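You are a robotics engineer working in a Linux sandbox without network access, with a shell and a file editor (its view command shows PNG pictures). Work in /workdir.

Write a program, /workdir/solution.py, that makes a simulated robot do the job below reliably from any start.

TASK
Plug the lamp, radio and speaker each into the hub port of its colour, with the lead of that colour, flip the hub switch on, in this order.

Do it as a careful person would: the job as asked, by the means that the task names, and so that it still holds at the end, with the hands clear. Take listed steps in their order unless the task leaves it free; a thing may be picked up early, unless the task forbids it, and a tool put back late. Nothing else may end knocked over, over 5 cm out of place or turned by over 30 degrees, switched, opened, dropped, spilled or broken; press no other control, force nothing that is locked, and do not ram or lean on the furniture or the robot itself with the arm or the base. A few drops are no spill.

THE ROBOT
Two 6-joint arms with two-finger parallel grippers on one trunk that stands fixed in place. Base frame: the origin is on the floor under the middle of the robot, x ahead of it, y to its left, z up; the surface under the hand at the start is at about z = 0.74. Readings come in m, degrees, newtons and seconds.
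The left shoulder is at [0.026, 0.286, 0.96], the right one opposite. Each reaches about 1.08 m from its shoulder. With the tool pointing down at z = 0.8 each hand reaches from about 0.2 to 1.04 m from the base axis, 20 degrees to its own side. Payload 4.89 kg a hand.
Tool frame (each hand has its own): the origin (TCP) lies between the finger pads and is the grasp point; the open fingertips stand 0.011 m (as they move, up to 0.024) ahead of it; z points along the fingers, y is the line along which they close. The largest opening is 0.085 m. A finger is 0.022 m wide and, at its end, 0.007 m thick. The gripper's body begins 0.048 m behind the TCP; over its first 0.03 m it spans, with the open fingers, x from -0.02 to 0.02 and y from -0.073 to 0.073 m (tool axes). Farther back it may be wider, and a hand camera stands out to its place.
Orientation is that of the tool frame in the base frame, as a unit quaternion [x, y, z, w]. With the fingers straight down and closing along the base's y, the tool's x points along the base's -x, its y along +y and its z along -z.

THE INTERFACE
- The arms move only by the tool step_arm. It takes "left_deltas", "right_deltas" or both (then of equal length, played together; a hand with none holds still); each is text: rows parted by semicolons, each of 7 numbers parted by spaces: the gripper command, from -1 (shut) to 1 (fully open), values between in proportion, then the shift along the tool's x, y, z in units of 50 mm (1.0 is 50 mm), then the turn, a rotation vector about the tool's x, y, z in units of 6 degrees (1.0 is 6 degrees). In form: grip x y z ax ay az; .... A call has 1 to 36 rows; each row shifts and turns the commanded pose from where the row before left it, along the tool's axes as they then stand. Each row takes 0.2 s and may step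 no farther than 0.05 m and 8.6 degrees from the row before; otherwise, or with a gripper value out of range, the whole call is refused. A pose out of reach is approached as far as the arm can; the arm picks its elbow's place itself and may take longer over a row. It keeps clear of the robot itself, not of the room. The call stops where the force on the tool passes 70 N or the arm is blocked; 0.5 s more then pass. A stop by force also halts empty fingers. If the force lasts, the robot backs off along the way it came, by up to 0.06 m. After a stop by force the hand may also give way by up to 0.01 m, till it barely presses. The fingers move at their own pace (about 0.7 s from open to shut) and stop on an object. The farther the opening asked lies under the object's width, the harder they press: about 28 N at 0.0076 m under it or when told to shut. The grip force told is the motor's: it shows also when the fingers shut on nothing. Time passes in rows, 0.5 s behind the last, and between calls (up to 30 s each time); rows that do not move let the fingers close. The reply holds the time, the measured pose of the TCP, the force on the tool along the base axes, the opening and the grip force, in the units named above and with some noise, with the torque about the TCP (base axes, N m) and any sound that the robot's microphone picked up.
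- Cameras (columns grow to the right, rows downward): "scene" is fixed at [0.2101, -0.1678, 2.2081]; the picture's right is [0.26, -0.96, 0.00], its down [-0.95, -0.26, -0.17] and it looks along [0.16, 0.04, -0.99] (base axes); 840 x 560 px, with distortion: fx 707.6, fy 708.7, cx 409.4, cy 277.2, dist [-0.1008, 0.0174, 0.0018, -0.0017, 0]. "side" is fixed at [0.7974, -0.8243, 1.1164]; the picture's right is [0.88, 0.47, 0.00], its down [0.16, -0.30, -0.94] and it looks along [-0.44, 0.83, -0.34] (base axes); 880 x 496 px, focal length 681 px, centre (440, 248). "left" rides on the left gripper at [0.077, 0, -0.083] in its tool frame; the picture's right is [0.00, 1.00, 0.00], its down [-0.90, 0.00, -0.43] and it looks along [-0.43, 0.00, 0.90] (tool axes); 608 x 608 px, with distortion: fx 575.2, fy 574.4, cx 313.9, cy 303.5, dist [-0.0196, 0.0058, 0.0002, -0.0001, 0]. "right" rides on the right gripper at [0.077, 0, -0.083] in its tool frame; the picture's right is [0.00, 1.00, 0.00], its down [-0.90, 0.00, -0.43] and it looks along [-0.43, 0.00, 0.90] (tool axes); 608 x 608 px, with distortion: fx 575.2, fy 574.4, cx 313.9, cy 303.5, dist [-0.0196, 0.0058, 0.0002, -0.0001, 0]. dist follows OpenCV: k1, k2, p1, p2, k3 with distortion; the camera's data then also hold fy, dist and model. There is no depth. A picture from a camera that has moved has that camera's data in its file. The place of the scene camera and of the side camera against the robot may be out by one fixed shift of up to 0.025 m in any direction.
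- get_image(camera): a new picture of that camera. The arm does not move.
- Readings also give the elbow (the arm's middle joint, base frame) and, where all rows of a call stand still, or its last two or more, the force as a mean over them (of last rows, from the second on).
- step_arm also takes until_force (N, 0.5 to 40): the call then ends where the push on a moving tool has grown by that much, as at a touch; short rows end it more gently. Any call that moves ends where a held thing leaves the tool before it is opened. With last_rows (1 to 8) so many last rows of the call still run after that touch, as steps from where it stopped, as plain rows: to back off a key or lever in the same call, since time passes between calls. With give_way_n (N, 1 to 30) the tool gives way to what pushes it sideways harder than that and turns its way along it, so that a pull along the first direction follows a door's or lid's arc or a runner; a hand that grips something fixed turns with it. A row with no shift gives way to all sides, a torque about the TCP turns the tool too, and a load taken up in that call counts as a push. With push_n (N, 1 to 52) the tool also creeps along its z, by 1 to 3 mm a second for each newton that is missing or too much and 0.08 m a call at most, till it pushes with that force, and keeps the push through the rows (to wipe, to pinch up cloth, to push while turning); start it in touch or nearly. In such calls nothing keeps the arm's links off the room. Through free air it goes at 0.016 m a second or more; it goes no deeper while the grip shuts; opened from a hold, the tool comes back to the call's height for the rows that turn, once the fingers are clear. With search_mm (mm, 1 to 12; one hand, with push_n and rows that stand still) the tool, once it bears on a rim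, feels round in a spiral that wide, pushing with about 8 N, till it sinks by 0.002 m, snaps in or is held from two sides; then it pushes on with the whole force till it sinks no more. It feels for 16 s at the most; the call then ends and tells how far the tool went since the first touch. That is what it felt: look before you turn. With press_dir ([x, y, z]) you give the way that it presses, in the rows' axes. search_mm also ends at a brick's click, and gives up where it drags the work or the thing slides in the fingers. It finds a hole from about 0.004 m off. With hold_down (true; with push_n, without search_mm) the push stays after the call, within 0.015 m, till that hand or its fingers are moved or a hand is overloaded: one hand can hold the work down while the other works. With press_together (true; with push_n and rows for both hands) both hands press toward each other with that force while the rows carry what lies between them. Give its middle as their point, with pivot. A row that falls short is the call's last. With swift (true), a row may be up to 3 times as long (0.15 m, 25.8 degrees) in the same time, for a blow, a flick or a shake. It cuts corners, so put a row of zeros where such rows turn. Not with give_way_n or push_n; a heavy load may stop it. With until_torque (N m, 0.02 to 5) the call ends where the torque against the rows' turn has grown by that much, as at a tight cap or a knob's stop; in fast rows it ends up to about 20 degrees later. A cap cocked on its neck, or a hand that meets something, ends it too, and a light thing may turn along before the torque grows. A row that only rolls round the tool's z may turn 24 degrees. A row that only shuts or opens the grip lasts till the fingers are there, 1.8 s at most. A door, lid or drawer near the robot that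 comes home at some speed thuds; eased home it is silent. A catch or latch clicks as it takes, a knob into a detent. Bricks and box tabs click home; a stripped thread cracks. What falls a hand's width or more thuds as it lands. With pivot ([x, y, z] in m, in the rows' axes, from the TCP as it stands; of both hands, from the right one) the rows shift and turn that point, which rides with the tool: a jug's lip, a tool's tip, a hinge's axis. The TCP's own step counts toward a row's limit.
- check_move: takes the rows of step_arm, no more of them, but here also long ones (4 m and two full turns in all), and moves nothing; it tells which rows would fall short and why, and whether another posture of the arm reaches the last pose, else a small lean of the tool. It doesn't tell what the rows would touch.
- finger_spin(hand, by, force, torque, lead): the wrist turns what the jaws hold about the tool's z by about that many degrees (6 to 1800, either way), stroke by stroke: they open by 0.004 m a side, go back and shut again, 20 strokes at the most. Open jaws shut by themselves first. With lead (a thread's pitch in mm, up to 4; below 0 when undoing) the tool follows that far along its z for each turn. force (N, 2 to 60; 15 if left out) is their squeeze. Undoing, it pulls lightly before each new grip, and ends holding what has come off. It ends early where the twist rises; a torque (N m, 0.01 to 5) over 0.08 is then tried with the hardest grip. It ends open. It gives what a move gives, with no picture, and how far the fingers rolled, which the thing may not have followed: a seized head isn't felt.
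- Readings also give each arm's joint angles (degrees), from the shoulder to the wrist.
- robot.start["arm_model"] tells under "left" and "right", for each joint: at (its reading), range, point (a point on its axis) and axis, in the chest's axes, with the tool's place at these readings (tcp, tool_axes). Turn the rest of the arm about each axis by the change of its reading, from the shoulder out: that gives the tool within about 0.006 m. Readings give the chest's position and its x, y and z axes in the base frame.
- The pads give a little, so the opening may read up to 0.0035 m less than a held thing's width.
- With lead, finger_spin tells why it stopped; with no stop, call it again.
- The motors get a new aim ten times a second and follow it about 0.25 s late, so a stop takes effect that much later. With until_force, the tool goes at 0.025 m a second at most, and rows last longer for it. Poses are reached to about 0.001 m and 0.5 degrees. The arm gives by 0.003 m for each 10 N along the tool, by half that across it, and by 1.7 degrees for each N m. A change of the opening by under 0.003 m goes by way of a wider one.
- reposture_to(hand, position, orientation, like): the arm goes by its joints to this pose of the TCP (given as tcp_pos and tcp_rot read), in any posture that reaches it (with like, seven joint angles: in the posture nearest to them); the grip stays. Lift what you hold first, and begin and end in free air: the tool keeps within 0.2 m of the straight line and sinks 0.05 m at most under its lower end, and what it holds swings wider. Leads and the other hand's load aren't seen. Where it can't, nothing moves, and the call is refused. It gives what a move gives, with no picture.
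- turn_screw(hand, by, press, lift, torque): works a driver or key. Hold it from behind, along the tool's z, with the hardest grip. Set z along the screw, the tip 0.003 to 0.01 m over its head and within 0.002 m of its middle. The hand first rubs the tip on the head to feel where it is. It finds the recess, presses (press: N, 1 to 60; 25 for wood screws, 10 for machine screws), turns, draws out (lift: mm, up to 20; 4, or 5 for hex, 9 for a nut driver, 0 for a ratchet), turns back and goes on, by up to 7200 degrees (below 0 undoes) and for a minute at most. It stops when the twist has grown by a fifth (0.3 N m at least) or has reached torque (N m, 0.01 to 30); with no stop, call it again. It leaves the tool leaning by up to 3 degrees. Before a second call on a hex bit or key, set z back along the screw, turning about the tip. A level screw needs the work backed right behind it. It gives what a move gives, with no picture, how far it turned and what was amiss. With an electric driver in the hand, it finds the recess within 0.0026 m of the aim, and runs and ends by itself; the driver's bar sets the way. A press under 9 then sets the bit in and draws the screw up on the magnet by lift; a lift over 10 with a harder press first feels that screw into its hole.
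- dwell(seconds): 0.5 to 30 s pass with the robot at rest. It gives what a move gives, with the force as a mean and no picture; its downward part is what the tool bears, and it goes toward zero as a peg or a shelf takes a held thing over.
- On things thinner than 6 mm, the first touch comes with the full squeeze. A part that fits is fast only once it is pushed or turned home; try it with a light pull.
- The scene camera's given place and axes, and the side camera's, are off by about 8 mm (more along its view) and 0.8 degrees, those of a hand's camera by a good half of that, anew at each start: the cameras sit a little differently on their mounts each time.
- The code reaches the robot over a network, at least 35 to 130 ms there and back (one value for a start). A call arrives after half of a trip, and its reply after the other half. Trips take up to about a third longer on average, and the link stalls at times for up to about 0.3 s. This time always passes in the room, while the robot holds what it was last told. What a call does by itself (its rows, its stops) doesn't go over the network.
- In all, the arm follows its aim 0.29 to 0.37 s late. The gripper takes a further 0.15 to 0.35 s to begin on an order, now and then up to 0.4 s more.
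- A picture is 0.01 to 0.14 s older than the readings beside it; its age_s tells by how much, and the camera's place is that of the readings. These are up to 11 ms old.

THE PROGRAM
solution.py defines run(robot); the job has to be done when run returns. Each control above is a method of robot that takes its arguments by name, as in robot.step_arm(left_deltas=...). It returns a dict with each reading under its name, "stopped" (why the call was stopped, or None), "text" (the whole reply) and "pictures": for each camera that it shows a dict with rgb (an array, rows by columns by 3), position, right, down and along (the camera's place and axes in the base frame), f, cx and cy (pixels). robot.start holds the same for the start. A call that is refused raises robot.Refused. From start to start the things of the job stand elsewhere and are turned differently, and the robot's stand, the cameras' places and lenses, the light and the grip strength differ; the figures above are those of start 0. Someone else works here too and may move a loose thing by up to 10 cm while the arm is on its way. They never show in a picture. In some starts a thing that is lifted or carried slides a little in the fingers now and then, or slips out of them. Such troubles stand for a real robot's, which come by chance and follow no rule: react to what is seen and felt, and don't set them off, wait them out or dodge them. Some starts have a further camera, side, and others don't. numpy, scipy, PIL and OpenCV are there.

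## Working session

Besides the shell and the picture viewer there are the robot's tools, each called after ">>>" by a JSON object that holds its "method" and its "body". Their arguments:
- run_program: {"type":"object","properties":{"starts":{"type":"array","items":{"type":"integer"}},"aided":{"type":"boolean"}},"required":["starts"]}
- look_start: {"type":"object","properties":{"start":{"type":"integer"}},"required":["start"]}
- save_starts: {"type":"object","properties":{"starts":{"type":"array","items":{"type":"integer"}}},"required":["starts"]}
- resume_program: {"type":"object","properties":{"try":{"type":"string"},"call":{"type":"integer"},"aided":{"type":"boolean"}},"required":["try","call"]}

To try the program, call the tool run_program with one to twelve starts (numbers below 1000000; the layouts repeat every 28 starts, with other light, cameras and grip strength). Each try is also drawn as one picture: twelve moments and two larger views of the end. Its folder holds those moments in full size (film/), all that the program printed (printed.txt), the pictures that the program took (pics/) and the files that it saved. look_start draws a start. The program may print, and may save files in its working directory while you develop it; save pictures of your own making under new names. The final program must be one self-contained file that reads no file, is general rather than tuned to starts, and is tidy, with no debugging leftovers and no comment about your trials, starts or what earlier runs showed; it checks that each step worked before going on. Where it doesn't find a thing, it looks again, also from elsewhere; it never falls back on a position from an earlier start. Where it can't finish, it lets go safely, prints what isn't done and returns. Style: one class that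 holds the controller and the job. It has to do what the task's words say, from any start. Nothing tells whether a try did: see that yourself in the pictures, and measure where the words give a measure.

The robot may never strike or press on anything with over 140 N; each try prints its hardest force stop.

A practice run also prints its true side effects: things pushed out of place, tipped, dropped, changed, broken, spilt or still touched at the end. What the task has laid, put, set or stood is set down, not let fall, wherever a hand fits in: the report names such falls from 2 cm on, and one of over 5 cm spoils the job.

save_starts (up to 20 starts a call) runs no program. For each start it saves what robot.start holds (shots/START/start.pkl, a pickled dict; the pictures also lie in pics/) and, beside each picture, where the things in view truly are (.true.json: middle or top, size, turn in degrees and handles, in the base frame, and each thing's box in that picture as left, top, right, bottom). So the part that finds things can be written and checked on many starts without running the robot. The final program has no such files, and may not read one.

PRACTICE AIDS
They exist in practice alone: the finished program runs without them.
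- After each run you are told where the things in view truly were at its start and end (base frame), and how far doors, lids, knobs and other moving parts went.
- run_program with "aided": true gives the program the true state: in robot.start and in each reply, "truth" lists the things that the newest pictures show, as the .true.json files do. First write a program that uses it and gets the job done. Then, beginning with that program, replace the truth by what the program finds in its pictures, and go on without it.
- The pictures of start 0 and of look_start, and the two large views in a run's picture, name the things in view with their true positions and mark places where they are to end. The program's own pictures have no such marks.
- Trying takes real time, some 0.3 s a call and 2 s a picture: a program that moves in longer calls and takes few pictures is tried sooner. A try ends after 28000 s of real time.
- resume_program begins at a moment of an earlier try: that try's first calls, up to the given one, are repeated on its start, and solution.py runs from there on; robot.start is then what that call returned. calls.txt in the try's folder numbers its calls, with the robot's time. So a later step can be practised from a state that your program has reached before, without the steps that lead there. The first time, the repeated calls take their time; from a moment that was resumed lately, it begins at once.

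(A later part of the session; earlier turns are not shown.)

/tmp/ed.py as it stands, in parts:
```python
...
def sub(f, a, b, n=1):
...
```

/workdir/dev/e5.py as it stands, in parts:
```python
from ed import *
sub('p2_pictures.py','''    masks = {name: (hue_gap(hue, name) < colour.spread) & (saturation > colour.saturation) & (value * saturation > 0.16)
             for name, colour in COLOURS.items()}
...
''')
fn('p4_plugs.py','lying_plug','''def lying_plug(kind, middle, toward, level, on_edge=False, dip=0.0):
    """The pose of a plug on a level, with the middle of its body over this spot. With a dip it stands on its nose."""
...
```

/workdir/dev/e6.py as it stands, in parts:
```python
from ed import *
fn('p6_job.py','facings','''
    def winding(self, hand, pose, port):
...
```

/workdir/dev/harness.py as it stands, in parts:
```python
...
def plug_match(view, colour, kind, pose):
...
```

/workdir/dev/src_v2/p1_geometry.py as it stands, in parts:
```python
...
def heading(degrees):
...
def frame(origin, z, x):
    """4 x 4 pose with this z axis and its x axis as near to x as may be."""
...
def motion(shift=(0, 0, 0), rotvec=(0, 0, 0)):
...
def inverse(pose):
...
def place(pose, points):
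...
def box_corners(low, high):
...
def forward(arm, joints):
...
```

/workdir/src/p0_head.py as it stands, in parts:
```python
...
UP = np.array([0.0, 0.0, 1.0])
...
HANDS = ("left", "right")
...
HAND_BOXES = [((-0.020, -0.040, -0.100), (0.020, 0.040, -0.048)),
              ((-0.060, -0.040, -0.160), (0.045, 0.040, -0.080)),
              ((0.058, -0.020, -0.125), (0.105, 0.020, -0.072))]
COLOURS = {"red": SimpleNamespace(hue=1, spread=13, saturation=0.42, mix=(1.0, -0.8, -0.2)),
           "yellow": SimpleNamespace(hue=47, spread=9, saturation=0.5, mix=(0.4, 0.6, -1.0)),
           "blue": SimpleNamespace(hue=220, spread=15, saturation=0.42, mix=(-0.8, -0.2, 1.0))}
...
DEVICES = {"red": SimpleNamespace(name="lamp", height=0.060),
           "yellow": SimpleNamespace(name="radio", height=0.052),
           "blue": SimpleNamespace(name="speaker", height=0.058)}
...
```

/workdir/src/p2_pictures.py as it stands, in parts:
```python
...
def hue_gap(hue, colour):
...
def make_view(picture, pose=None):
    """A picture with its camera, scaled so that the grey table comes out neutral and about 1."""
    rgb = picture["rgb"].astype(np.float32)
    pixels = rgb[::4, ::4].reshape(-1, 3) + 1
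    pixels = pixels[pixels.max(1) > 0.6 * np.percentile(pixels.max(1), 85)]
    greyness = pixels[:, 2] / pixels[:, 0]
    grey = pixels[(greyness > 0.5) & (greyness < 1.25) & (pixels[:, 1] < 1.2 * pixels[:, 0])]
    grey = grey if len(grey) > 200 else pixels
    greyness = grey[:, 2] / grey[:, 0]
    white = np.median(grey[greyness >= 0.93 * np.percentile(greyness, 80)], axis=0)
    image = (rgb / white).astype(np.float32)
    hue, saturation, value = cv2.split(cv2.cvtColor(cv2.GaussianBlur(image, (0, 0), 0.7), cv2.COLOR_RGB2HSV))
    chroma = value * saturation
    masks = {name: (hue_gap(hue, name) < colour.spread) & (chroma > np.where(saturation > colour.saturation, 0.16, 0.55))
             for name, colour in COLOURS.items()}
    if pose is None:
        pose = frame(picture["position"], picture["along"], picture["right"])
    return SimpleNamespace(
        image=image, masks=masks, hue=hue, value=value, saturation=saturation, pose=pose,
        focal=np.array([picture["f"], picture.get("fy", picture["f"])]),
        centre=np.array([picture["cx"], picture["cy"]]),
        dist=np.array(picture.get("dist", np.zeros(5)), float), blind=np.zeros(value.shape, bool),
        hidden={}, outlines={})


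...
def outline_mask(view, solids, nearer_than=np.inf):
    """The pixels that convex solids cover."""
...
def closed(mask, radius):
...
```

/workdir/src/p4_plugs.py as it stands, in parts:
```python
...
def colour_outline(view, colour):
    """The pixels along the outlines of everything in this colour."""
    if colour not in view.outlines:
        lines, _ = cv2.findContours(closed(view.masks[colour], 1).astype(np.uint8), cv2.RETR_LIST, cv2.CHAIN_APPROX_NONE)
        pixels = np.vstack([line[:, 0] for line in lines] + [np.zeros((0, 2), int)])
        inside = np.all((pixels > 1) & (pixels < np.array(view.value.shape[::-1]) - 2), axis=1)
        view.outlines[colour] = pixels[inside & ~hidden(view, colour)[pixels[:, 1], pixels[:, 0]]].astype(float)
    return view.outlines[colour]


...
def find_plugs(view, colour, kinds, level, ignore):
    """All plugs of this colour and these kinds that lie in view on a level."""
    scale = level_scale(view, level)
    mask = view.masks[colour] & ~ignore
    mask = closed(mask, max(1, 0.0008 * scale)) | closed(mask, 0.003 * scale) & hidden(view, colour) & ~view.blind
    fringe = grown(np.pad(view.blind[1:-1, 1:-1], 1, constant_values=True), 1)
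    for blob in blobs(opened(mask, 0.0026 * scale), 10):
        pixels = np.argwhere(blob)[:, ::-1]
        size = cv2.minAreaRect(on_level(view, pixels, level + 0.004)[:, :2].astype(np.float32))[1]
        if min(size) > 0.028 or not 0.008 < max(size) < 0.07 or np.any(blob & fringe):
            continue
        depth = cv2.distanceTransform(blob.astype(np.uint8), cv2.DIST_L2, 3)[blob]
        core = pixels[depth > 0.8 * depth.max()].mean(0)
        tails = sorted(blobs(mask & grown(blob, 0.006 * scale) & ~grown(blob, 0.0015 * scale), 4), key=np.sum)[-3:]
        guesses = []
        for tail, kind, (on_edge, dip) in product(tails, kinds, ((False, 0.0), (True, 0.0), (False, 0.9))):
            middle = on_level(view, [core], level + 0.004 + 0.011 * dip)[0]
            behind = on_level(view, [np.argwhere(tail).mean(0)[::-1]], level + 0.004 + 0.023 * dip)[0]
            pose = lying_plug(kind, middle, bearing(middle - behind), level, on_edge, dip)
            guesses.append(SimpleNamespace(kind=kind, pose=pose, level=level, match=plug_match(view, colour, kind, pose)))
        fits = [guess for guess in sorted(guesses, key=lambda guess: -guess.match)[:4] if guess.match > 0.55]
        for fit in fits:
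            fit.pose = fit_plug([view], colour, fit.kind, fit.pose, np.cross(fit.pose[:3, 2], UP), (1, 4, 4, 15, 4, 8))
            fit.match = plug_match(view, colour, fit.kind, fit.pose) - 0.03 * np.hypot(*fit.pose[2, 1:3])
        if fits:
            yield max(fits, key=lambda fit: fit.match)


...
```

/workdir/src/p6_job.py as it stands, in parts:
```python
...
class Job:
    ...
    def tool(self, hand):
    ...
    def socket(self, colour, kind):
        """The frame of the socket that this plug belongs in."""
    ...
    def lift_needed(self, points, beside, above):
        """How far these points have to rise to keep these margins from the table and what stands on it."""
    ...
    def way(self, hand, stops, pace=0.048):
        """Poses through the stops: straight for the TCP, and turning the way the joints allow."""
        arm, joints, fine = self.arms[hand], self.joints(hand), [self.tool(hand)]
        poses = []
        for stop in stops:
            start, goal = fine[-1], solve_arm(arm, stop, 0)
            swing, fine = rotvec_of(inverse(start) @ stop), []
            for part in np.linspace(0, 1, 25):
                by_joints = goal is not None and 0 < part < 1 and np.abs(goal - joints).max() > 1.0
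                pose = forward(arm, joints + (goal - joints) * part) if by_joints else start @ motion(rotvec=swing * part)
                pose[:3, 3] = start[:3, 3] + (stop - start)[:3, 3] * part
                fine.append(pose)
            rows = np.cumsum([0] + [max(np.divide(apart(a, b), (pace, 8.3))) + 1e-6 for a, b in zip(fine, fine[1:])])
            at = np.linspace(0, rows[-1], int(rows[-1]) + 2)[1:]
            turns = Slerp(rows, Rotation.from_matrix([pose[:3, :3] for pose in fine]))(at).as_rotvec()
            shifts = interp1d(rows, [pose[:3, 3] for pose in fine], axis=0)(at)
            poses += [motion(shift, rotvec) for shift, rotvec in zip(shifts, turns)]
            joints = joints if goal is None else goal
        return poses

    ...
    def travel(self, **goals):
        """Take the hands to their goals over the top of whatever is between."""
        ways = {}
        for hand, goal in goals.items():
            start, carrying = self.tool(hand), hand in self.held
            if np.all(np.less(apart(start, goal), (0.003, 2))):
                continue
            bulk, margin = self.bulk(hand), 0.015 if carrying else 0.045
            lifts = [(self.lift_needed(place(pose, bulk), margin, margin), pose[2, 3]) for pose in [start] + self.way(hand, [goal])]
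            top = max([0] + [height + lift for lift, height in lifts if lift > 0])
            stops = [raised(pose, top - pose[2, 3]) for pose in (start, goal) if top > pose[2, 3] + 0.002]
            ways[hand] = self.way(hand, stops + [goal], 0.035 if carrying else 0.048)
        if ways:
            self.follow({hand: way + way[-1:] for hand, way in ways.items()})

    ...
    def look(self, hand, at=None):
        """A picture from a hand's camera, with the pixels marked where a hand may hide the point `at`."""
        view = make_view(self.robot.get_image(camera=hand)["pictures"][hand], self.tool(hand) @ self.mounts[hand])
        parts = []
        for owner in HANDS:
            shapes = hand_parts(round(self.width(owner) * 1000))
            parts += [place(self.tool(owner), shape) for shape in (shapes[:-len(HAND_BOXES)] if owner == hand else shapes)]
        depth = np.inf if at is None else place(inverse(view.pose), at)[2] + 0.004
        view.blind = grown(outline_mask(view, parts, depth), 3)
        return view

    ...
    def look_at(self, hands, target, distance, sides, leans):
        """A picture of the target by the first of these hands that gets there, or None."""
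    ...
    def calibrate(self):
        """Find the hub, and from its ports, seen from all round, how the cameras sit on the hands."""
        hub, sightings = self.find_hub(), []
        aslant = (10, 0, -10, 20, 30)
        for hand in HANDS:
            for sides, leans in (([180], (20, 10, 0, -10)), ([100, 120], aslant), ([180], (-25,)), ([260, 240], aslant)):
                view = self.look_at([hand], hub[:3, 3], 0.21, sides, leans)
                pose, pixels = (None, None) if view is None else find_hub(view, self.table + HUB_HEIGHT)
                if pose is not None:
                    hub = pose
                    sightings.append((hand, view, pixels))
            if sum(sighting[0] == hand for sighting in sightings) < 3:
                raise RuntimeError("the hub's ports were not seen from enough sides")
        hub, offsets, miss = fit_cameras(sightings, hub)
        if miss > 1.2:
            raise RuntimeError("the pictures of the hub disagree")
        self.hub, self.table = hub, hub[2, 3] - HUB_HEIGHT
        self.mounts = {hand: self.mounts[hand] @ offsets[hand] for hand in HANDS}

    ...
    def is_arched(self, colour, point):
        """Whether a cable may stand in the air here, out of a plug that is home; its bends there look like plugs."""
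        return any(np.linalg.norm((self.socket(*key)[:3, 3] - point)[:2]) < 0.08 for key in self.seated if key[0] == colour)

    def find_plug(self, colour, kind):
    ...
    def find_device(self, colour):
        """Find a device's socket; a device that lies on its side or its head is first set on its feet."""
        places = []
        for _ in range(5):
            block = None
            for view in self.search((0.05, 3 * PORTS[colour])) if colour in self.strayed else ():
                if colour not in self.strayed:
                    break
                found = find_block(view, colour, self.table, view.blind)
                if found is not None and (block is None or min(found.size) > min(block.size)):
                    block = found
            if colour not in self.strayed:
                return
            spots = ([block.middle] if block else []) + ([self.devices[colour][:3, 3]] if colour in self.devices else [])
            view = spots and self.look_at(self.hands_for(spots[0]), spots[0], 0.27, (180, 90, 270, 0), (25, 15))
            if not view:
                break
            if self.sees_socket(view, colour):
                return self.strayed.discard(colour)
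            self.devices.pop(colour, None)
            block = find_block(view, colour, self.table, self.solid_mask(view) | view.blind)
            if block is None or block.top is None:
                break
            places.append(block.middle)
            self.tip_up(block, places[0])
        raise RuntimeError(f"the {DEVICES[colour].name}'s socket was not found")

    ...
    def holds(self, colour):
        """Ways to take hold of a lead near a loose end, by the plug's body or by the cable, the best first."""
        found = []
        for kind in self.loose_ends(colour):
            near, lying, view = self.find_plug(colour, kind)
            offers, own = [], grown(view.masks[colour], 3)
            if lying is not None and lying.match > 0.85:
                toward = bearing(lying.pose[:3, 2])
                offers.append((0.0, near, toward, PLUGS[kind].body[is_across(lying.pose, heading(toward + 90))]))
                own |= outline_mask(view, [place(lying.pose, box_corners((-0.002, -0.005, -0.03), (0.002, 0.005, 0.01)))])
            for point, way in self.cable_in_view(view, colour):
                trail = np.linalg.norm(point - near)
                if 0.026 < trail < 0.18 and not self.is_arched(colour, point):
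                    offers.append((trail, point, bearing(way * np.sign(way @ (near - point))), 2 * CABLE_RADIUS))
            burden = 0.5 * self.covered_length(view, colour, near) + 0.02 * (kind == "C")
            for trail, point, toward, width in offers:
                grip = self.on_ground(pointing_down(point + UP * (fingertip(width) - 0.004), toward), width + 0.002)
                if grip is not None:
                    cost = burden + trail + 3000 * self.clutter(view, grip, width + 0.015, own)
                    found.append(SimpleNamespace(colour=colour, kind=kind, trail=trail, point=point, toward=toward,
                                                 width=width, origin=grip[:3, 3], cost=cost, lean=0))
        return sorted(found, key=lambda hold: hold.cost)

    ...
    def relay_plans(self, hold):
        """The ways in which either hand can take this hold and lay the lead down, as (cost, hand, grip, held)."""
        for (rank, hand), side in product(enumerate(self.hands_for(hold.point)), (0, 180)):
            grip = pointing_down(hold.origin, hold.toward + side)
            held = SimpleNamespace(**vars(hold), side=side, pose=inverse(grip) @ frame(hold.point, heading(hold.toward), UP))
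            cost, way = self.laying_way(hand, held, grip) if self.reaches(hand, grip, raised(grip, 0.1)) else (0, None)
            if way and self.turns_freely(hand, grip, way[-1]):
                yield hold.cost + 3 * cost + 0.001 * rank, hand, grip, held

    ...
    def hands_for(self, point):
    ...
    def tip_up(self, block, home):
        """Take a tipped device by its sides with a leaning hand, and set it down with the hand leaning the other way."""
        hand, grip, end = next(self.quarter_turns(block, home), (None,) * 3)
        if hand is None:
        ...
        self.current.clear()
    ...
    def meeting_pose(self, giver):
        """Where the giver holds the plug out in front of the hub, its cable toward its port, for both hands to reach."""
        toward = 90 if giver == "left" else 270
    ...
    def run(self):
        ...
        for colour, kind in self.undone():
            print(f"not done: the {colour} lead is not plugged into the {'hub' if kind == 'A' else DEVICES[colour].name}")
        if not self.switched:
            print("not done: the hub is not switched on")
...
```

```bash
cd /workdir/dev && cp -r ../src src_v3 && cat > e_tidy.py <<'EOF'
from ed import *
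sub('p2_pictures.py','''    chroma = value * saturation
    masks = {name: (hue_gap(hue, name) < colour.spread) & (chroma > np.where(saturation > colour.saturation, 0.16, 0.55))
             for name, colour in COLOURS.items()}
''','''    masks = {}
    for name, colour in COLOURS.items():
        strong = value * saturation > np.where(saturation > colour.saturation, 0.16, 0.55)
        masks[name] = strong & (hue_gap(hue, name) < colour.spread)
''')
sub('p4_plugs.py','''        lines, _ = cv2.findContours(closed(view.masks[colour], 1).astype(np.uint8), cv2.RETR_LIST, cv2.CHAIN_APPROX_NONE)
''','''        mask = closed(view.masks[colour], 1).astype(np.uint8)
        lines, _ = cv2.findContours(mask, cv2.RETR_LIST, cv2.CHAIN_APPROX_NONE)
''')
sub('p4_plugs.py','''            guesses.append(SimpleNamespace(kind=kind, pose=pose, level=level, match=plug_match(view, colour, kind, pose)))
''','''            match = plug_match(view, colour, kind, pose)
            guesses.append(SimpleNamespace(kind=kind, pose=pose, level=level, match=match))
''')
sub('p6_job.py','''                by_joints = goal is not None and 0 < part < 1 and np.abs(goal - joints).max() > 1.0
                pose = forward(arm, joints + (goal - joints) * part) if by_joints else start @ motion(rotvec=swing * part)
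''','''                if goal is not None and 0 < part < 1 and np.abs(goal - joints).max() > 1.0:
                    pose = forward(arm, joints + (goal - joints) * part)
                else:
                    pose = start @ motion(rotvec=swing * part)
''')
sub('p6_job.py','''            lifts = [(self.lift_needed(place(pose, bulk), margin, margin), pose[2, 3]) for pose in [start] + self.way(hand, [goal])]
''','''            lifts = [(self.lift_needed(place(pose, bulk), margin, margin), pose[2, 3])
                     for pose in [start] + self.way(hand, [goal])]
''')
sub('p6_job.py','''            parts += [place(self.tool(owner), shape) for shape in (shapes[:-len(HAND_BOXES)] if owner == hand else shapes)]
''','''            shapes = shapes[:-len(HAND_BOXES)] if owner == hand else shapes
            parts += [place(self.tool(owner), shape) for shape in shapes]
''')
sub('p6_job.py','''        aslant = (10, 0, -10, 20, 30)
        for hand in HANDS:
            for sides, leans in (([180], (20, 10, 0, -10)), ([100, 120], aslant), ([180], (-25,)), ([260, 240], aslant)):
''','''        aslant = (10, 0, -10, 20, 30)
        all_round = ([180], (20, 10, 0, -10)), ([100, 120], aslant), ([180], (-25,)), ([260, 240], aslant)
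        for hand in HANDS:
            for sides, leans in all_round:
''')
sub('p6_job.py','''        return any(np.linalg.norm((self.socket(*key)[:3, 3] - point)[:2]) < 0.08 for key in self.seated if key[0] == colour)
''','''        sockets = [self.socket(*key)[:2, 3] for key in self.seated if key[0] == colour]
        return any(np.linalg.norm(socket - point[:2]) < 0.08 for socket in sockets)
''')
sub('p6_job.py','''            spots = ([block.middle] if block else []) + ([self.devices[colour][:3, 3]] if colour in self.devices else [])
            view = spots and self.look_at(self.hands_for(spots[0]), spots[0], 0.27, (180, 90, 270, 0), (25, 15))
            if not view:
                break
''','''            if block is None and colour not in self.devices:
                break
            spot = self.devices[colour][:3, 3] if block is None else block.middle
            view = self.look_at(self.hands_for(spot), spot, 0.27, (180, 90, 270, 0), (25, 15))
            if view is None:
                break
''')
sub('p6_job.py','''                own |= outline_mask(view, [place(lying.pose, box_corners((-0.002, -0.005, -0.03), (0.002, 0.005, 0.01)))])
''','''                core = box_corners((-0.002, -0.005, -0.03), (0.002, 0.005, 0.01))
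                own |= outline_mask(view, [place(lying.pose, core)])
''')
sub('p6_job.py','''            held = SimpleNamespace(**vars(hold), side=side, pose=inverse(grip) @ frame(hold.point, heading(hold.toward), UP))
''','''            pose = inverse(grip) @ frame(hold.point, heading(hold.toward), UP)
            held = SimpleNamespace(**vars(hold), side=side, pose=pose)
''')
sub('p6_job.py','''Take a tipped device by its sides with a leaning hand, and set it down with the hand leaning the other way.''','''Take a tipped device by its sides with a leaning hand; set it down with the hand leaning the other way.''')
sub('p6_job.py','''Where the giver holds the plug out in front of the hub, its cable toward its port, for both hands to reach.''','''Where the giver holds the plug out in front of the hub, its cable toward its port, in both hands' reach.''')
sub('p6_job.py','''            print(f"not done: the {colour} lead is not plugged into the {'hub' if kind == 'A' else DEVICES[colour].name}")
''','''            target = "hub" if kind == "A" else DEVICES[colour].name
            print(f"not done: the {colour} lead is not plugged into the {target}")
''')
EOF
python3 e_tidy.py && cd .. && python3 dev/mk.py && python3 dev/lint.py && cat dev/harness.py
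```

```text
unused []
lines 1989 long []


# ================================================================ development harness
import pickle, time, base64, traceback, zlib
RESUME = None
STOP_AFTER = None
LOG, LINES, SNAPS, STACK, FITS = [], [], [], [], []
STATE = ('mounts', 'opening', 'table', 'hub', 'devices', 'seated', 'held', 'overturned', 'arms', 'strayed')
T0 = time.time()
class Wrap:
    def __init__(s, r): s.r = r; s.start = r.start; s.n = 0; s.Refused = r.Refused; s.t = 0; s.truth = {}; s.last = r.start
    def __getattr__(s, name):
        def f(**k):
            s.n += 1
            o = getattr(s.r, name)(**k)
            s.t = o.get('time', s.t)
            if name == 'get_image':
                p = dict(o['pictures'][k['camera']]); p['cam'] = k['camera']; p['tag'] = STACK[-1] if STACK else ''
                p['read'] = {a: b for a, b in s.last.items() if a not in ('pictures', 'text')}; p['fits'] = []; p['call'] = s.n
                p['rgb'] = cv2.imencode('.png', p['rgb'])[1]
                p['truth'] = {t['name']: t for t in o.get('truth', [])}
                LOG.append(p)
                if len(LOG) % 8 == 0: pickle.dump(LOG, open('log.pkl', 'wb'))
            else:
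                s.last = o
                extra = [l for l in o['text'].splitlines() if 'heard' in l]
                opts = {a: b for a, b in k.items() if 'deltas' not in a and a != 'press_dir'}
                if o.get('stopped') or extra or 'push_n' in opts:
                    say('!', *opts.values(), (o.get('stopped') or '').replace('stopped in row', '').replace('; the commanded pose is now the measured one', '').replace('it sank and bears again, or is held from two sides', 'sank'), *extra, *[l.split(':')[1] for l in o['text'].splitlines() if 'first touch' in l], *[np.round(o[h + '_contact_force']).tolist() for h in HANDS if h + '_deltas' in k])
            return o
        return f
def say(*a):
    LINES.append('%3d %5.1f p%-2d ' % (W.n, W.t, len(LOG)) + ' ' * len(STACK) + ' '.join(str(x) for x in a))
    with open('trace.txt', 'a') as f: f.write(LINES[-1] + '\n')
    if W.t > LIMIT[0]: LIMIT[0] = 1e9; raise KeyboardInterrupt
LIMIT = [1100]
def short(x):
    if isinstance(x, np.ndarray) and x.shape == (4, 4):
        return '<%.1f %.1f %.1f z%.0f/%.1f x%.0f>' % (*x[:3, 3] * 1e3, bearing(x[:3, 2]), np.degrees(np.arcsin(np.clip(x[2, 2], -1, 1))), bearing(x[:3, 0]))
    if isinstance(x, np.ndarray): return str(np.round(x, 3).tolist()) if x.size < 7 else 'arr'
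    if isinstance(x, (list, tuple)): return '[' + ' '.join(short(i) for i in x[:4]) + ']'
    if isinstance(x, SimpleNamespace): return 'view' if hasattr(x, 'image') else short(list(vars(x).values()))
    if isinstance(x, float): return '%.4f' % x
    return str(x)
def traced(name, fn):
    def f(self, *a, **k):
        if name in SNAP_AT:
            SNAPS.append((W.n, name, short(a), pickle.dumps({s: getattr(self, s) for s in STATE if hasattr(self, s)})))
            pickle.dump(SNAPS, open('snaps.pkl', 'wb'))
        if name not in QUIET: say(name, *[short(x) for x in a])
        STACK.append(name)
        try: o = fn(self, *a, **k)
        except RuntimeError as e:
            STACK.pop()
            if not getattr(e, 'said', 0): say('X', name, e); e.said = 1
            raise
        STACK.pop()
        if name in QUIET or o is not None: say('=', name, short(o), *([short(h.pose) for h in self.held.values()] if name == 'measure_held' else []))
        if STOP_AFTER and STOP_AFTER(name, a): raise KeyboardInterrupt
        return o
    return f
SNAP_AT = ('switch_on', 'attempt', 'check_plugs', 'sort_leads', 'relay')
QUIET = ('is_covered', 'lies_free', 'lies_back', 'centred', 'cable_across', 'is_home', 'sees_socket', 'find_plug', 'plug_in_view', 'clear_grip', 'has_slid', 'measure_held')
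SKIP = ('tool joints width reaches socket solids lift_needed bulk play way move follow travel settle feel grip parked bring look viewpoint '
        'look_closer winding is_arched is_apart swing_out turns_freely table_spots solid_mask has_room quarter_turns holding false_alarm look_down search course loose_ends laying_pose is_handy ways_to_spots ways_along_lanes holds stretched relay_plans covered_length try_to lead_pixels push look_at overviews overview note_devices front_grip body_grip look_at_held over_socket run __init__ meeting_pose surface port_mask fixed_colour hub_mask cable_in_view other_end undone on_ground clutter own_pixels room_round laying_way lead_grips hands_for facings pickers connect let_go inspect take_over pinch find_hub').split()
for _n, _f in list(vars(Job).items()):
    if callable(_f) and _n not in SKIP and not _n.startswith('_'): setattr(Job, _n, traced(_n, _f))
_look = Job.look
def _look2(self, *a, **k):
    v = _look(self, *a, **k); v.log = LOG[-1]; v.log['pose'] = v.pose; v.log['blind'] = np.packbits(v.blind); return v
Job.look = _look2
_match = plug_match
def plug_match(view, colour, kind, pose):
    m = _match(view, colour, kind, pose)
    if hasattr(view, 'log'): view.log['fits'].append((colour, kind, pose, m))
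    return m
_fc = fit_cameras
def fit_cameras(*a):
    o = _fc(*a); say('calib', short(o[0]), '%.2f' % o[2], len(a[0])); return o
_grip = Job.grip
def _grip2(self, hand, opening):
    _grip(self, hand, opening)
    if opening == 0: say('shut', hand, '%.1f' % (self.width(hand) * 1e3), self.now[hand + '_finger_force'], short(self.tool(hand)))
Job.grip = _grip2
def run(robot):
    global W
    W = Wrap(robot)
    try:
        if RESUME:
            job = Job.__new__(Job); job.robot = W; job.scenes = {}; job.current = set(); job.strayed = set(); job.switched = False; W.n = RESUME[0]; job.now = robot.start if 'left_tcp_pos' in robot.start else W.dwell(seconds=0.5)
            vars(job).update(pickle.loads(zlib.decompress(base64.b64decode(RESUME[1]))))
            DEV(job)
        else:
            DEV(Job(W))
    except KeyboardInterrupt: pass
    except Exception as e:
        LINES.append('' if isinstance(e, RuntimeError) else traceback.format_exc(limit=-3)); print('ended by', repr(e))
    finally:
        say('real %.0f s' % (time.time() - T0))
        open('trace.txt', 'w').write('\n'.join(LINES) + '\n')
        pickle.dump(LOG, open('log.pkl', 'wb')); pickle.dump(SNAPS, open('snaps.pkl', 'wb'))
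_lah = Job.look_at_held
def _lah2(self, hand, hands):
    views = _lah(self, hand, hands); h = self.held[hand]; pose = self.tool(hand) @ h.pose
    for v in views: v.log['prior'] = (h.colour, h.kind, pose, hand)
    t = views[-1].log['truth'].get(f'{h.colour} lead usb-{h.kind.lower()} plug')
    if t and len(hands) == 1:
        c = place(pose, (0, 0, PLUGS[h.kind].shell[2] - t['size'][2] / 2))
        say('truth', np.round(pose[:3, :3].T @ (t['centre'] - c) * 1e3, 1), 'tilt %.0f' % (t['tilt'] - 90 - np.degrees(np.arcsin(pose[2, 2]))))
    return views
Job.look_at_held = _lah2
def DEV(job):
    if job.hub is not None: job.calibrate = lambda: None
    job.run()
_slot = slot_colour
def slot_colour(*a):
    o = _slot(*a)
    if o == o: say('slot %.2f' % o)
    return o
_settle = Job.settle
def _settle2(self, hand, goal, within=0.0005):
    _settle(self, hand, goal, within); d, t = apart(self.tool(hand), goal)
    if d > within or t > 0.6: say('unsettled', hand, np.round(place(inverse(goal), self.tool(hand)[:3, 3]) * 1e3, 1), '%.1f' % t, np.round(self.now[hand + '_contact_force']))
Job.settle = _settle2
_sd = Job.set_down
def _sd2(self, hand):
    h = self.held[hand]; w = self.laying_way(hand, h, self.tool(hand))[1]
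    if w: say('lay', h.kind, '%.3f' % h.trail, '%.3f' % getattr(h, 'cost', 0), np.round(place(inverse(self.hub), w[-1][:3, 3])[:2], 3))
    _sd(self, hand)
Job.set_down = _sd2

_fh = fit_held
def fit_held(views, colour, kind, tool, guess, width):
    o = _fh(views, colour, kind, tool, guess, width); pose = tool @ o[0]
    for v, sc in zip(views, o[1]): v.log['fits'].append((colour, kind, pose, sc))
    t = views[-1].log['truth'].get(f'{colour} lead usb-{kind.lower()} plug') or views[0].log['truth'].get(f'{colour} lead usb-{kind.lower()} plug')
    e = t and np.round(tool[:3, :3].T @ (t['centre'] - place(pose, (0, 0, PLUGS[kind].shell[2] - t['size'][2] / 2))) * 1e3, 1)
    say('fit', np.round(o[0][::2, 3][:2] * 1e3, 1), 'p%.0f r%.0f' % tuple(np.degrees([np.arctan2(o[0][0, 2], o[0][2, 2]), np.arctan2(*o[0][1, :2])])), o[1].round(), 'err', e)
    return o
_lc = Job.look_closer
def _lc2(self, hand, colour, kind, *a):
    o = _lc(self, hand, colour, kind, *a); t = LOG[-1]['truth'].get(f'{colour} lead usb-{kind.lower()} plug')
    say('lies dip %.0f roll %.0f' % (-np.degrees(np.arcsin(o[2, 2])), np.degrees(np.arcsin(o[2, 1]))), t and 'true %.0f' % (90 - t['tilt']))
    return o
Job.look_closer = _lc2
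```

>>> {"method": "run_program", "body": {"starts": [1,2,5,6,7,8,9,27], "aided": true}}

```text
start 1: the program ran to its end; ended at 585 s after 312 calls; force stops 0; side effects: none; picture: runs/032_start1/film.png
truly, at the start (base frame, m): short red lead middle [0.496, -0.051, 0.742]; red lead usb-a plug middle [0.535, 0.14, 0.744], turned 168.0 degrees; red lead usb-c plug middle [0.458, -0.239, 0.743], turned -11.0 degrees; short yellow lead middle [0.573, -0.129, 0.742]; yellow lead usb-a plug middle [0.565, 0.067, 0.744], turned -177.0 degrees; yellow lead usb-c plug middle [0.582, -0.321, 0.743], turned 3.0 degrees; short blue lead middle [0.459, -0.115, 0.742]; blue lead usb-a plug middle [0.474, 0.08, 0.744], turned 176.0 degrees; blue lead usb-c plug middle [0.444, -0.306, 0.743], turned -3.0 degrees; hub switch middle [0.645, -0.11, 0.772], turned to -12.0 degrees (shut -12.0, open 12.0); blue speaker middle [0.666, -0.292, 0.769], turned -67.0 degrees; green cell middle [0.603, -0.46, 0.761], turned 90.0 degrees; green cell middle [0.558, -0.46, 0.761], turned 90.0 degrees; green cell middle [0.648, -0.46, 0.761], turned -90.0 degrees; green cell middle [0.513, -0.46, 0.761], turned -90.0 degrees; red lamp middle [0.712, 0.015, 0.77], turned -106.0 degrees
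truly, at the end (base frame, m): short red lead middle [0.664, 0.03, 0.787]; red lead usb-a plug middle [0.645, 0.01, 0.777], turned -91.0 degrees; red lead usb-c plug middle [0.714, 0.014, 0.808], turned -107.0 degrees; short yellow lead middle [0.72, -0.057, 0.787]; yellow lead usb-a plug middle [0.645, -0.03, 0.777], turned -91.0 degrees; yellow lead usb-c plug middle [0.778, -0.083, 0.799], turned -62.0 degrees; short blue lead middle [0.664, -0.186, 0.786]; blue lead usb-a plug middle [0.645, -0.07, 0.777], turned -91.0 degrees; blue lead usb-c plug middle [0.667, -0.292, 0.806], turned -67.0 degrees; hub switch middle [0.645, -0.11, 0.772], turned to 12.0 degrees (shut -12.0, open 12.0); green cell middle [0.513, -0.46, 0.761], turned -90.0 degrees; green cell middle [0.558, -0.46, 0.761], turned 90.0 degrees; green cell middle [0.603, -0.46, 0.761], turned 90.0 degrees; cell rest middle [0.58, -0.46, 0.75], turned -90.0 degrees; green cell middle [0.648, -0.46, 0.761], turned -90.0 degrees; battery case middle [0.545, -0.67, 0.751], turned -90.0 degrees
truly, parts that move: hub switch turns from -12 (shut) to 12 (open) degrees: -12 at the start, -12 to 12 on the way, 12 at the end

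start 2: the program ran to its end; ended at 644 s after 307 calls; force stops 0; side effects: none; picture: runs/032_start2/film.png
truly, at the start (base frame, m): short red lead middle [0.685, -0.07, 0.743]; red lead usb-a plug middle [0.711, 0.118, 0.744], turned 170.0 degrees; red lead usb-c plug middle [0.601, -0.23, 0.744], turned -41.0 degrees; short yellow lead middle [0.656, -0.073, 0.742]; yellow lead usb-a plug middle [0.638, 0.122, 0.744], turned -174.0 degrees; yellow lead usb-c plug middle [0.675, -0.264, 0.743], turned 5.0 degrees; short blue lead middle [0.594, -0.099, 0.742]; blue lead usb-a plug middle [0.603, 0.097, 0.744], turned 177.0 degrees; blue lead usb-c plug middle [0.585, -0.291, 0.743], turned -2.0 degrees; hub switch middle [0.745, -0.11, 0.772], turned to -12.0 degrees (shut -12.0, open 12.0); green cell middle [0.658, -0.46, 0.761], turned 90.0 degrees; blue speaker middle [0.769, -0.307, 0.769], turned -127.0 degrees; green cell middle [0.703, -0.46, 0.761], turned 90.0 degrees; green cell middle [0.613, -0.46, 0.761], turned -90.0 degrees; green cell middle [0.748, -0.46, 0.761], turned -90.0 degrees; cell rest middle [0.68, -0.46, 0.75], turned -90.0 degrees
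truly, at the end (base frame, m): short red lead middle [0.773, 0.039, 0.788]; red lead usb-a plug middle [0.745, 0.01, 0.777], turned -90.0 degrees; red lead usb-c plug middle [0.847, 0.035, 0.808], turned -60.0 degrees; short yellow lead middle [0.732, -0.14, 0.785]; yellow lead usb-a plug middle [0.745, -0.03, 0.777], turned -92.0 degrees; yellow lead usb-c plug middle [0.753, -0.216, 0.799], turned -78.0 degrees; short blue lead middle [0.758, -0.18, 0.796]; blue lead usb-a plug middle [0.745, -0.07, 0.777], turned -90.0 degrees; blue lead usb-c plug middle [0.769, -0.307, 0.805], turned 52.0 degrees; hub switch middle [0.745, -0.11, 0.772], turned to 12.0 degrees (shut -12.0, open 12.0); green cell middle [0.613, -0.46, 0.761], turned -90.0 degrees; green cell middle [0.658, -0.46, 0.761], turned 90.0 degrees; cell rest middle [0.68, -0.46, 0.75], turned -90.0 degrees; green cell middle [0.703, -0.46, 0.761], turned 90.0 degrees; battery case middle [0.645, -0.67, 0.751], turned -90.0 degrees; green cell middle [0.748, -0.46, 0.761], turned -90.0 degrees
truly, parts that move: hub switch turns from -12 (shut) to 12 (open) degrees: -12 at the start, -12 to 12 on the way, 12 at the end

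start 5: the program ran to its end; ended at 584 s after 331 calls; force stops 0; side effects: none; picture: runs/032_start5/film.png
truly, at the start (base frame, m): short red lead middle [0.559, -0.022, 0.742]; red lead usb-a plug middle [0.548, 0.171, 0.744], turned 178.0 degrees; red lead usb-c plug middle [0.566, -0.213, 0.743], turned 3.0 degrees; short yellow lead middle [0.559, 0.089, 0.743]; yellow lead usb-a plug middle [0.591, 0.278, 0.744], turned 173.0 degrees; yellow lead usb-c plug middle [0.49, -0.086, 0.743], turned -25.0 degrees; short blue lead middle [0.591, 0.032, 0.742]; blue lead usb-a plug middle [0.609, 0.227, 0.744], turned 175.0 degrees; blue lead usb-c plug middle [0.574, -0.159, 0.743], turned -5.0 degrees; hub switch middle [0.645, 0.04, 0.772], turned to -12.0 degrees (shut -12.0, open 12.0); red lamp middle [0.727, 0.21, 0.77], turned -81.0 degrees; green cell middle [0.558, -0.31, 0.761], turned 90.0 degrees; green cell middle [0.603, -0.31, 0.761], turned 90.0 degrees; green cell middle [0.513, -0.31, 0.761], turned -90.0 degrees; green cell middle [0.648, -0.31, 0.761], turned -90.0 degrees; cell rest middle [0.58, -0.31, 0.75], turned -90.0 degrees
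truly, at the end (base frame, m): short red lead middle [0.656, 0.195, 0.787]; red lead usb-a plug middle [0.645, 0.16, 0.777], turned -91.0 degrees; red lead usb-c plug middle [0.73, 0.21, 0.807], turned 100.0 degrees; short yellow lead middle [0.635, 0.011, 0.79]; yellow lead usb-a plug middle [0.645, 0.12, 0.777], turned -90.0 degrees; yellow lead usb-c plug middle [0.653, -0.066, 0.8], turned -106.0 degrees; short blue lead middle [0.702, 0.003, 0.789]; blue lead usb-a plug middle [0.645, 0.08, 0.777], turned -90.0 degrees; blue lead usb-c plug middle [0.763, -0.024, 0.805], turned -69.0 degrees; hub switch middle [0.645, 0.04, 0.772], turned to 12.0 degrees (shut -12.0, open 12.0); battery case middle [0.545, -0.52, 0.751], turned -90.0 degrees; green cell middle [0.513, -0.31, 0.761], turned -90.0 degrees; green cell middle [0.558, -0.31, 0.761], turned 90.0 degrees; green cell middle [0.603, -0.31, 0.761], turned 90.0 degrees; cell rest middle [0.58, -0.31, 0.75], turned -90.0 degrees; orange case lid middle [0.67, -0.52, 0.748], turned -90.0 degrees
truly, parts that move: hub switch turns from -12 (shut) to 12 (open) degrees: -12 at the start, -12 to 12 on the way, 12 at the end

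start 6: the program ran to its end; ended at 564 s after 300 calls; force stops 0; side effects: none; picture: runs/032_start6/film.png
truly, at the start (base frame, m): short red lead middle [0.644, -0.065, 0.742]; red lead usb-a plug middle [0.641, 0.131, 0.744], turned -179.0 degrees; red lead usb-c plug middle [0.647, -0.257, 0.743], turned 1.0 degrees; short yellow lead middle [0.616, 0.056, 0.743]; yellow lead usb-a plug middle [0.562, 0.245, 0.744], turned -165.0 degrees; yellow lead usb-c plug middle [0.675, -0.126, 0.743], turned 18.0 degrees; short blue lead middle [0.549, -0.074, 0.742]; blue lead usb-a plug middle [0.495, 0.114, 0.744], turned -164.0 degrees; blue lead usb-c plug middle [0.601, -0.259, 0.743], turned 16.0 degrees; hub switch middle [0.695, -0.01, 0.772], turned to -12.0 degrees (shut -12.0, open 12.0); red lamp middle [0.762, 0.177, 0.77], turned -113.0 degrees; green cell middle [0.563, -0.36, 0.761], turned -90.0 degrees; green cell middle [0.608, -0.36, 0.761], turned 90.0 degrees; green cell middle [0.653, -0.36, 0.761], turned 90.0 degrees; cell rest middle [0.63, -0.36, 0.75], turned -90.0 degrees; green cell middle [0.698, -0.36, 0.761], turned -90.0 degrees
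truly, at the end (base frame, m): short red lead middle [0.716, 0.158, 0.787]; red lead usb-a plug middle [0.695, 0.11, 0.777], turned -90.0 degrees; red lead usb-c plug middle [0.765, 0.175, 0.807], turned -113.0 degrees; short yellow lead middle [0.75, -0.006, 0.789]; yellow lead usb-a plug middle [0.695, 0.07, 0.777], turned -91.0 degrees; yellow lead usb-c plug middle [0.829, -0.034, 0.8], turned -72.0 degrees; short blue lead middle [0.743, -0.063, 0.791]; blue lead usb-a plug middle [0.695, 0.03, 0.778], turned -89.0 degrees; blue lead usb-c plug middle [0.802, -0.12, 0.805], turned 91.0 degrees; hub switch middle [0.695, -0.01, 0.772], turned to 12.0 degrees (shut -12.0, open 12.0); green cell middle [0.563, -0.36, 0.761], turned -90.0 degrees; green cell middle [0.608, -0.36, 0.761], turned 90.0 degrees; battery case middle [0.595, -0.57, 0.751], turned -90.0 degrees; cell rest middle [0.63, -0.36, 0.75], turned -90.0 degrees; green cell middle [0.653, -0.36, 0.761], turned 90.0 degrees; green cell middle [0.698, -0.36, 0.761], turned -90.0 degrees
truly, parts that move: hub switch turns from -12 (shut) to 12 (open) degrees: -12 at the start, -12 to 12 on the way, 12 at the end

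start 7: the program ran to its end; ended at 587 s after 323 calls; force stops 0; side effects: none; picture: runs/032_start7/film.png
truly, at the start (base frame, m): short red lead middle [0.577, -0.08, 0.742]; red lead usb-a plug middle [0.585, 0.115, 0.744], turned 177.0 degrees; red lead usb-c plug middle [0.569, -0.272, 0.743], turned -2.0 degrees; short yellow lead middle [0.581, 0.052, 0.742]; yellow lead usb-a plug middle [0.552, 0.245, 0.744], turned -171.0 degrees; yellow lead usb-c plug middle [0.61, -0.138, 0.743], turned 9.0 degrees; short blue lead middle [0.456, -0.073, 0.742]; blue lead usb-a plug middle [0.399, 0.114, 0.744], turned -163.0 degrees; blue lead usb-c plug middle [0.512, -0.257, 0.743], turned 17.0 degrees; hub switch middle [0.645, -0.01, 0.772], turned to -12.0 degrees (shut -12.0, open 12.0); green cell middle [0.513, -0.36, 0.761], turned -90.0 degrees; green cell middle [0.558, -0.36, 0.761], turned 90.0 degrees; red lamp middle [0.714, 0.171, 0.77], turned -118.0 degrees; green cell middle [0.603, -0.36, 0.761], turned 90.0 degrees; cell rest middle [0.58, -0.36, 0.75], turned -90.0 degrees; green cell middle [0.648, -0.36, 0.761], turned -90.0 degrees
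truly, at the end (base frame, m): short red lead middle [0.662, 0.148, 0.792]; red lead usb-a plug middle [0.645, 0.11, 0.777], turned -90.0 degrees; red lead usb-c plug middle [0.717, 0.17, 0.808], turned -117.0 degrees; short yellow lead middle [0.681, -0.016, 0.789]; yellow lead usb-a plug middle [0.645, 0.07, 0.777], turned -90.0 degrees; yellow lead usb-c plug middle [0.773, -0.036, 0.799], turned 56.0 degrees; short blue lead middle [0.701, -0.073, 0.79]; blue lead usb-a plug middle [0.645, 0.03, 0.777], turned -90.0 degrees; blue lead usb-c plug middle [0.764, -0.129, 0.806], turned -101.0 degrees; hub switch middle [0.645, -0.01, 0.772], turned to 12.0 degrees (shut -12.0, open 12.0); green cell middle [0.513, -0.36, 0.761], turned -90.0 degrees; green cell middle [0.558, -0.36, 0.761], turned 90.0 degrees; battery case middle [0.545, -0.57, 0.751], turned -90.0 degrees; green cell middle [0.603, -0.36, 0.761], turned 90.0 degrees; cell rest middle [0.58, -0.36, 0.75], turned -90.0 degrees; green cell middle [0.648, -0.36, 0.761], turned -90.0 degrees
truly, parts that move: hub switch turns from -12 (shut) to 12 (open) degrees: -12 at the start, -12 to 12 on the way, 12 at the end

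start 8: the program ran to its end; ended at 632 s after 342 calls; force stops 0; side effects: none; picture: runs/032_start8/film.png
truly, at the start (base frame, m): short red lead middle [0.623, -0.042, 0.743]; red lead usb-a plug middle [0.621, 0.153, 0.744], turned -169.0 degrees; red lead usb-c plug middle [0.605, -0.233, 0.743], turned -7.0 degrees; short yellow lead middle [0.595, 0.086, 0.742]; yellow lead usb-a plug middle [0.566, 0.274, 0.744], turned -168.0 degrees; yellow lead usb-c plug middle [0.681, -0.074, 0.744], turned 35.0 degrees; short blue lead middle [0.66, 0.042, 0.742]; blue lead usb-a plug middle [0.649, 0.237, 0.744], turned -177.0 degrees; blue lead usb-c plug middle [0.667, -0.15, 0.743], turned -2.0 degrees; hub switch middle [0.695, 0.04, 0.772], turned to -12.0 degrees (shut -12.0, open 12.0); green cell middle [0.608, -0.31, 0.761], turned 90.0 degrees; green cell middle [0.563, -0.31, 0.761], turned -90.0 degrees; green cell middle [0.653, -0.31, 0.761], turned 90.0 degrees; cell rest middle [0.63, -0.31, 0.75], turned -90.0 degrees; green cell middle [0.698, -0.31, 0.761], turned -90.0 degrees; yellow radio middle [0.716, -0.06, 0.766], turned -90.0 degrees
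truly, at the end (base frame, m): short red lead middle [0.698, 0.2, 0.787]; red lead usb-a plug middle [0.695, 0.16, 0.777], turned -90.0 degrees; red lead usb-c plug middle [0.755, 0.253, 0.808], turned 109.0 degrees; short yellow lead middle [0.687, 0.015, 0.789]; yellow lead usb-a plug middle [0.695, 0.12, 0.777], turned -90.0 degrees; yellow lead usb-c plug middle [0.72, -0.06, 0.8], turned -89.0 degrees; short blue lead middle [0.764, 0.005, 0.789]; blue lead usb-a plug middle [0.695, 0.08, 0.777], turned -90.0 degrees; blue lead usb-c plug middle [0.822, -0.06, 0.806], turned 56.0 degrees; hub switch middle [0.695, 0.04, 0.772], turned to 12.0 degrees (shut -12.0, open 12.0); battery case middle [0.595, -0.52, 0.751], turned -90.0 degrees; green cell middle [0.563, -0.31, 0.761], turned -90.0 degrees; green cell middle [0.608, -0.31, 0.761], turned 90.0 degrees; cell rest middle [0.63, -0.31, 0.75], turned -90.0 degrees; green cell middle [0.653, -0.31, 0.761], turned 90.0 degrees; orange case lid middle [0.72, -0.52, 0.748], turned -90.0 degrees
truly, parts that move: hub switch turns from -12 (shut) to 12 (open) degrees: -12 at the start, -12 to 12 on the way, 12 at the end

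start 9: the program ran to its end; ended at 1013 s after 550 calls; force stops 0; side effects: none; picture: runs/032_start9/film.png
truly, at the start (base frame, m): short red lead middle [0.58, -0.002, 0.742]; red lead usb-a plug middle [0.532, 0.188, 0.744], turned -168.0 degrees; red lead usb-c plug middle [0.622, -0.189, 0.743], turned 12.0 degrees; short yellow lead middle [0.581, 0.077, 0.742]; yellow lead usb-a plug middle [0.53, 0.265, 0.744], turned -166.0 degrees; yellow lead usb-c plug middle [0.625, -0.11, 0.743], turned 9.0 degrees; short blue lead middle [0.547, 0.002, 0.743]; blue lead usb-a plug middle [0.59, 0.192, 0.744], turned 170.0 degrees; blue lead usb-c plug middle [0.509, -0.185, 0.743], turned -12.0 degrees; hub switch middle [0.645, 0.04, 0.772], turned to -12.0 degrees (shut -12.0, open 12.0); red lamp middle [0.68, 0.262, 0.77], turned -80.0 degrees; green cell middle [0.558, -0.31, 0.761], turned 90.0 degrees; green cell middle [0.513, -0.31, 0.761], turned -90.0 degrees; green cell middle [0.603, -0.31, 0.761], turned 90.0 degrees; green cell middle [0.648, -0.31, 0.761], turned -90.0 degrees; cell rest middle [0.58, -0.31, 0.75], turned -90.0 degrees
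truly, at the end (base frame, m): short red lead middle [0.646, 0.216, 0.787]; red lead usb-a plug middle [0.645, 0.16, 0.777], turned -91.0 degrees; red lead usb-c plug middle [0.683, 0.262, 0.807], turned -80.0 degrees; short yellow lead middle [0.644, 0.026, 0.786]; yellow lead usb-a plug middle [0.645, 0.12, 0.777], turned -91.0 degrees; yellow lead usb-c plug middle [0.681, -0.019, 0.8], turned -103.0 degrees; short blue lead middle [0.696, -0.037, 0.805]; blue lead usb-a plug middle [0.645, 0.08, 0.777], turned -90.0 degrees; blue lead usb-c plug middle [0.771, -0.11, 0.806], turned -107.0 degrees; hub switch middle [0.645, 0.04, 0.772], turned to -12.0 degrees (shut -12.0, open 12.0); battery case middle [0.545, -0.52, 0.751], turned -90.0 degrees; green cell middle [0.513, -0.31, 0.761], turned -90.0 degrees; green cell middle [0.558, -0.31, 0.761], turned 90.0 degrees; green cell middle [0.603, -0.31, 0.761], turned 90.0 degrees; cell rest middle [0.58, -0.31, 0.75], turned -90.0 degrees; orange case lid middle [0.67, -0.52, 0.748], turned -90.0 degrees
truly, parts that move: hub switch turns from -12 (shut) to 12 (open) degrees: -12 at the start, -12 to -12 on the way, -12 at the end
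the blue USB-C plug has come out
blue USB-C plug: the fingers did not shut on it
blue USB-C plug: the fingers did not shut on it
blue USB-C plug: the fingers did not shut on it
blue USB-C plug: the fingers did not shut on it
blue USB-C plug: the fingers did not shut on it
blue USB-C plug: the fingers did not shut on it
blue USB-C plug: the fingers did not shut on it
blue USB-C plug: the fingers did not shut on it
blue USB-C plug: the fingers did not shut on it
blue USB-C plug: the fingers did not shut on it
blue USB-C plug: the fingers did not shut on it
blue USB-C plug: the fingers did not shut on it
blue USB-C plug: the fingers did not shut on it
giving up: the blue USB-C plug could not be plugged in
not done: the blue lead is not plugged into the speaker
not done: the hub is not switched on

start 27: the program ran to its end; ended at 929 s after 514 calls; force stops 0; side effects: none; picture: runs/032_start27/film.png
truly, at the start (base frame, m): short red lead middle [0.662, -0.107, 0.742]; red lead usb-a plug middle [0.642, 0.088, 0.744], turned -174.0 degrees; red lead usb-c plug middle [0.681, -0.298, 0.743], turned 6.0 degrees; short yellow lead middle [0.59, -0.049, 0.742]; yellow lead usb-a plug middle [0.586, 0.146, 0.744], turned -179.0 degrees; yellow lead usb-c plug middle [0.595, -0.241, 0.743], turned 1.0 degrees; short blue lead middle [0.483, -0.019, 0.742]; blue lead usb-a plug middle [0.424, 0.168, 0.744], turned -162.0 degrees; blue lead usb-c plug middle [0.541, -0.202, 0.743], turned 18.0 degrees; hub switch middle [0.695, -0.06, 0.772], turned to -12.0 degrees (shut -12.0, open 12.0); green cell middle [0.563, -0.41, 0.761], turned -90.0 degrees; green cell middle [0.608, -0.41, 0.761], turned 90.0 degrees; green cell middle [0.653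, -0.41, 0.761], turned 90.0 degrees; cell rest middle [0.63, -0.41, 0.75], turned -90.0 degrees; green cell middle [0.698, -0.41, 0.761], turned -90.0 degrees; red lamp middle [0.751, 0.081, 0.77], turned -94.0 degrees
truly, at the end (base frame, m): short red lead middle [0.723, 0.092, 0.79]; red lead usb-a plug middle [0.695, 0.06, 0.777], turned -91.0 degrees; red lead usb-c plug middle [0.758, 0.08, 0.807], turned -90.0 degrees; short yellow lead middle [0.736, -0.074, 0.794]; yellow lead usb-a plug middle [0.695, 0.02, 0.777], turned -91.0 degrees; yellow lead usb-c plug middle [0.778, -0.108, 0.8], turned -103.0 degrees; short blue lead middle [0.758, -0.124, 0.786]; blue lead usb-a plug middle [0.695, -0.02, 0.777], turned -89.0 degrees; blue lead usb-c plug middle [0.83, -0.202, 0.805], turned 67.0 degrees; hub switch middle [0.695, -0.06, 0.772], turned to -12.0 degrees (shut -12.0, open 12.0); green cell middle [0.563, -0.41, 0.761], turned -90.0 degrees; green cell middle [0.608, -0.41, 0.761], turned 90.0 degrees; cell rest middle [0.63, -0.41, 0.75], turned -90.0 degrees; green cell middle [0.653, -0.41, 0.761], turned 90.0 degrees; battery case middle [0.595, -0.62, 0.751], turned -90.0 degrees; green cell middle [0.698, -0.41, 0.761], turned -90.0 degrees
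truly, parts that move: hub switch turns from -12 (shut) to 12 (open) degrees: -12 at the start, -12 to -12 on the way, -12 at the end
the blue USB-C plug has come out
blue USB-C plug: the speaker's socket was not found
blue USB-C plug: the lead cannot be taken hold of
blue USB-C plug: the lead cannot be taken hold of
blue USB-C plug: the lead cannot be taken hold of
blue USB-C plug: the lead cannot be taken hold of
blue USB-C plug: the lead cannot be taken hold of
blue USB-C plug: the lead cannot be taken hold of
blue USB-C plug: the lead cannot be taken hold of
blue USB-C plug: the lead cannot be taken hold of
blue USB-C plug: the lead cannot be taken hold of
blue USB-C plug: the lead cannot be taken hold of
blue USB-C plug: the lead cannot be taken hold of
blue USB-C plug: the lead cannot be taken hold of
giving up: the blue USB-C plug could not be plugged in
not done: the blue lead is not plugged into the speaker
not done: the hub is not switched on
```

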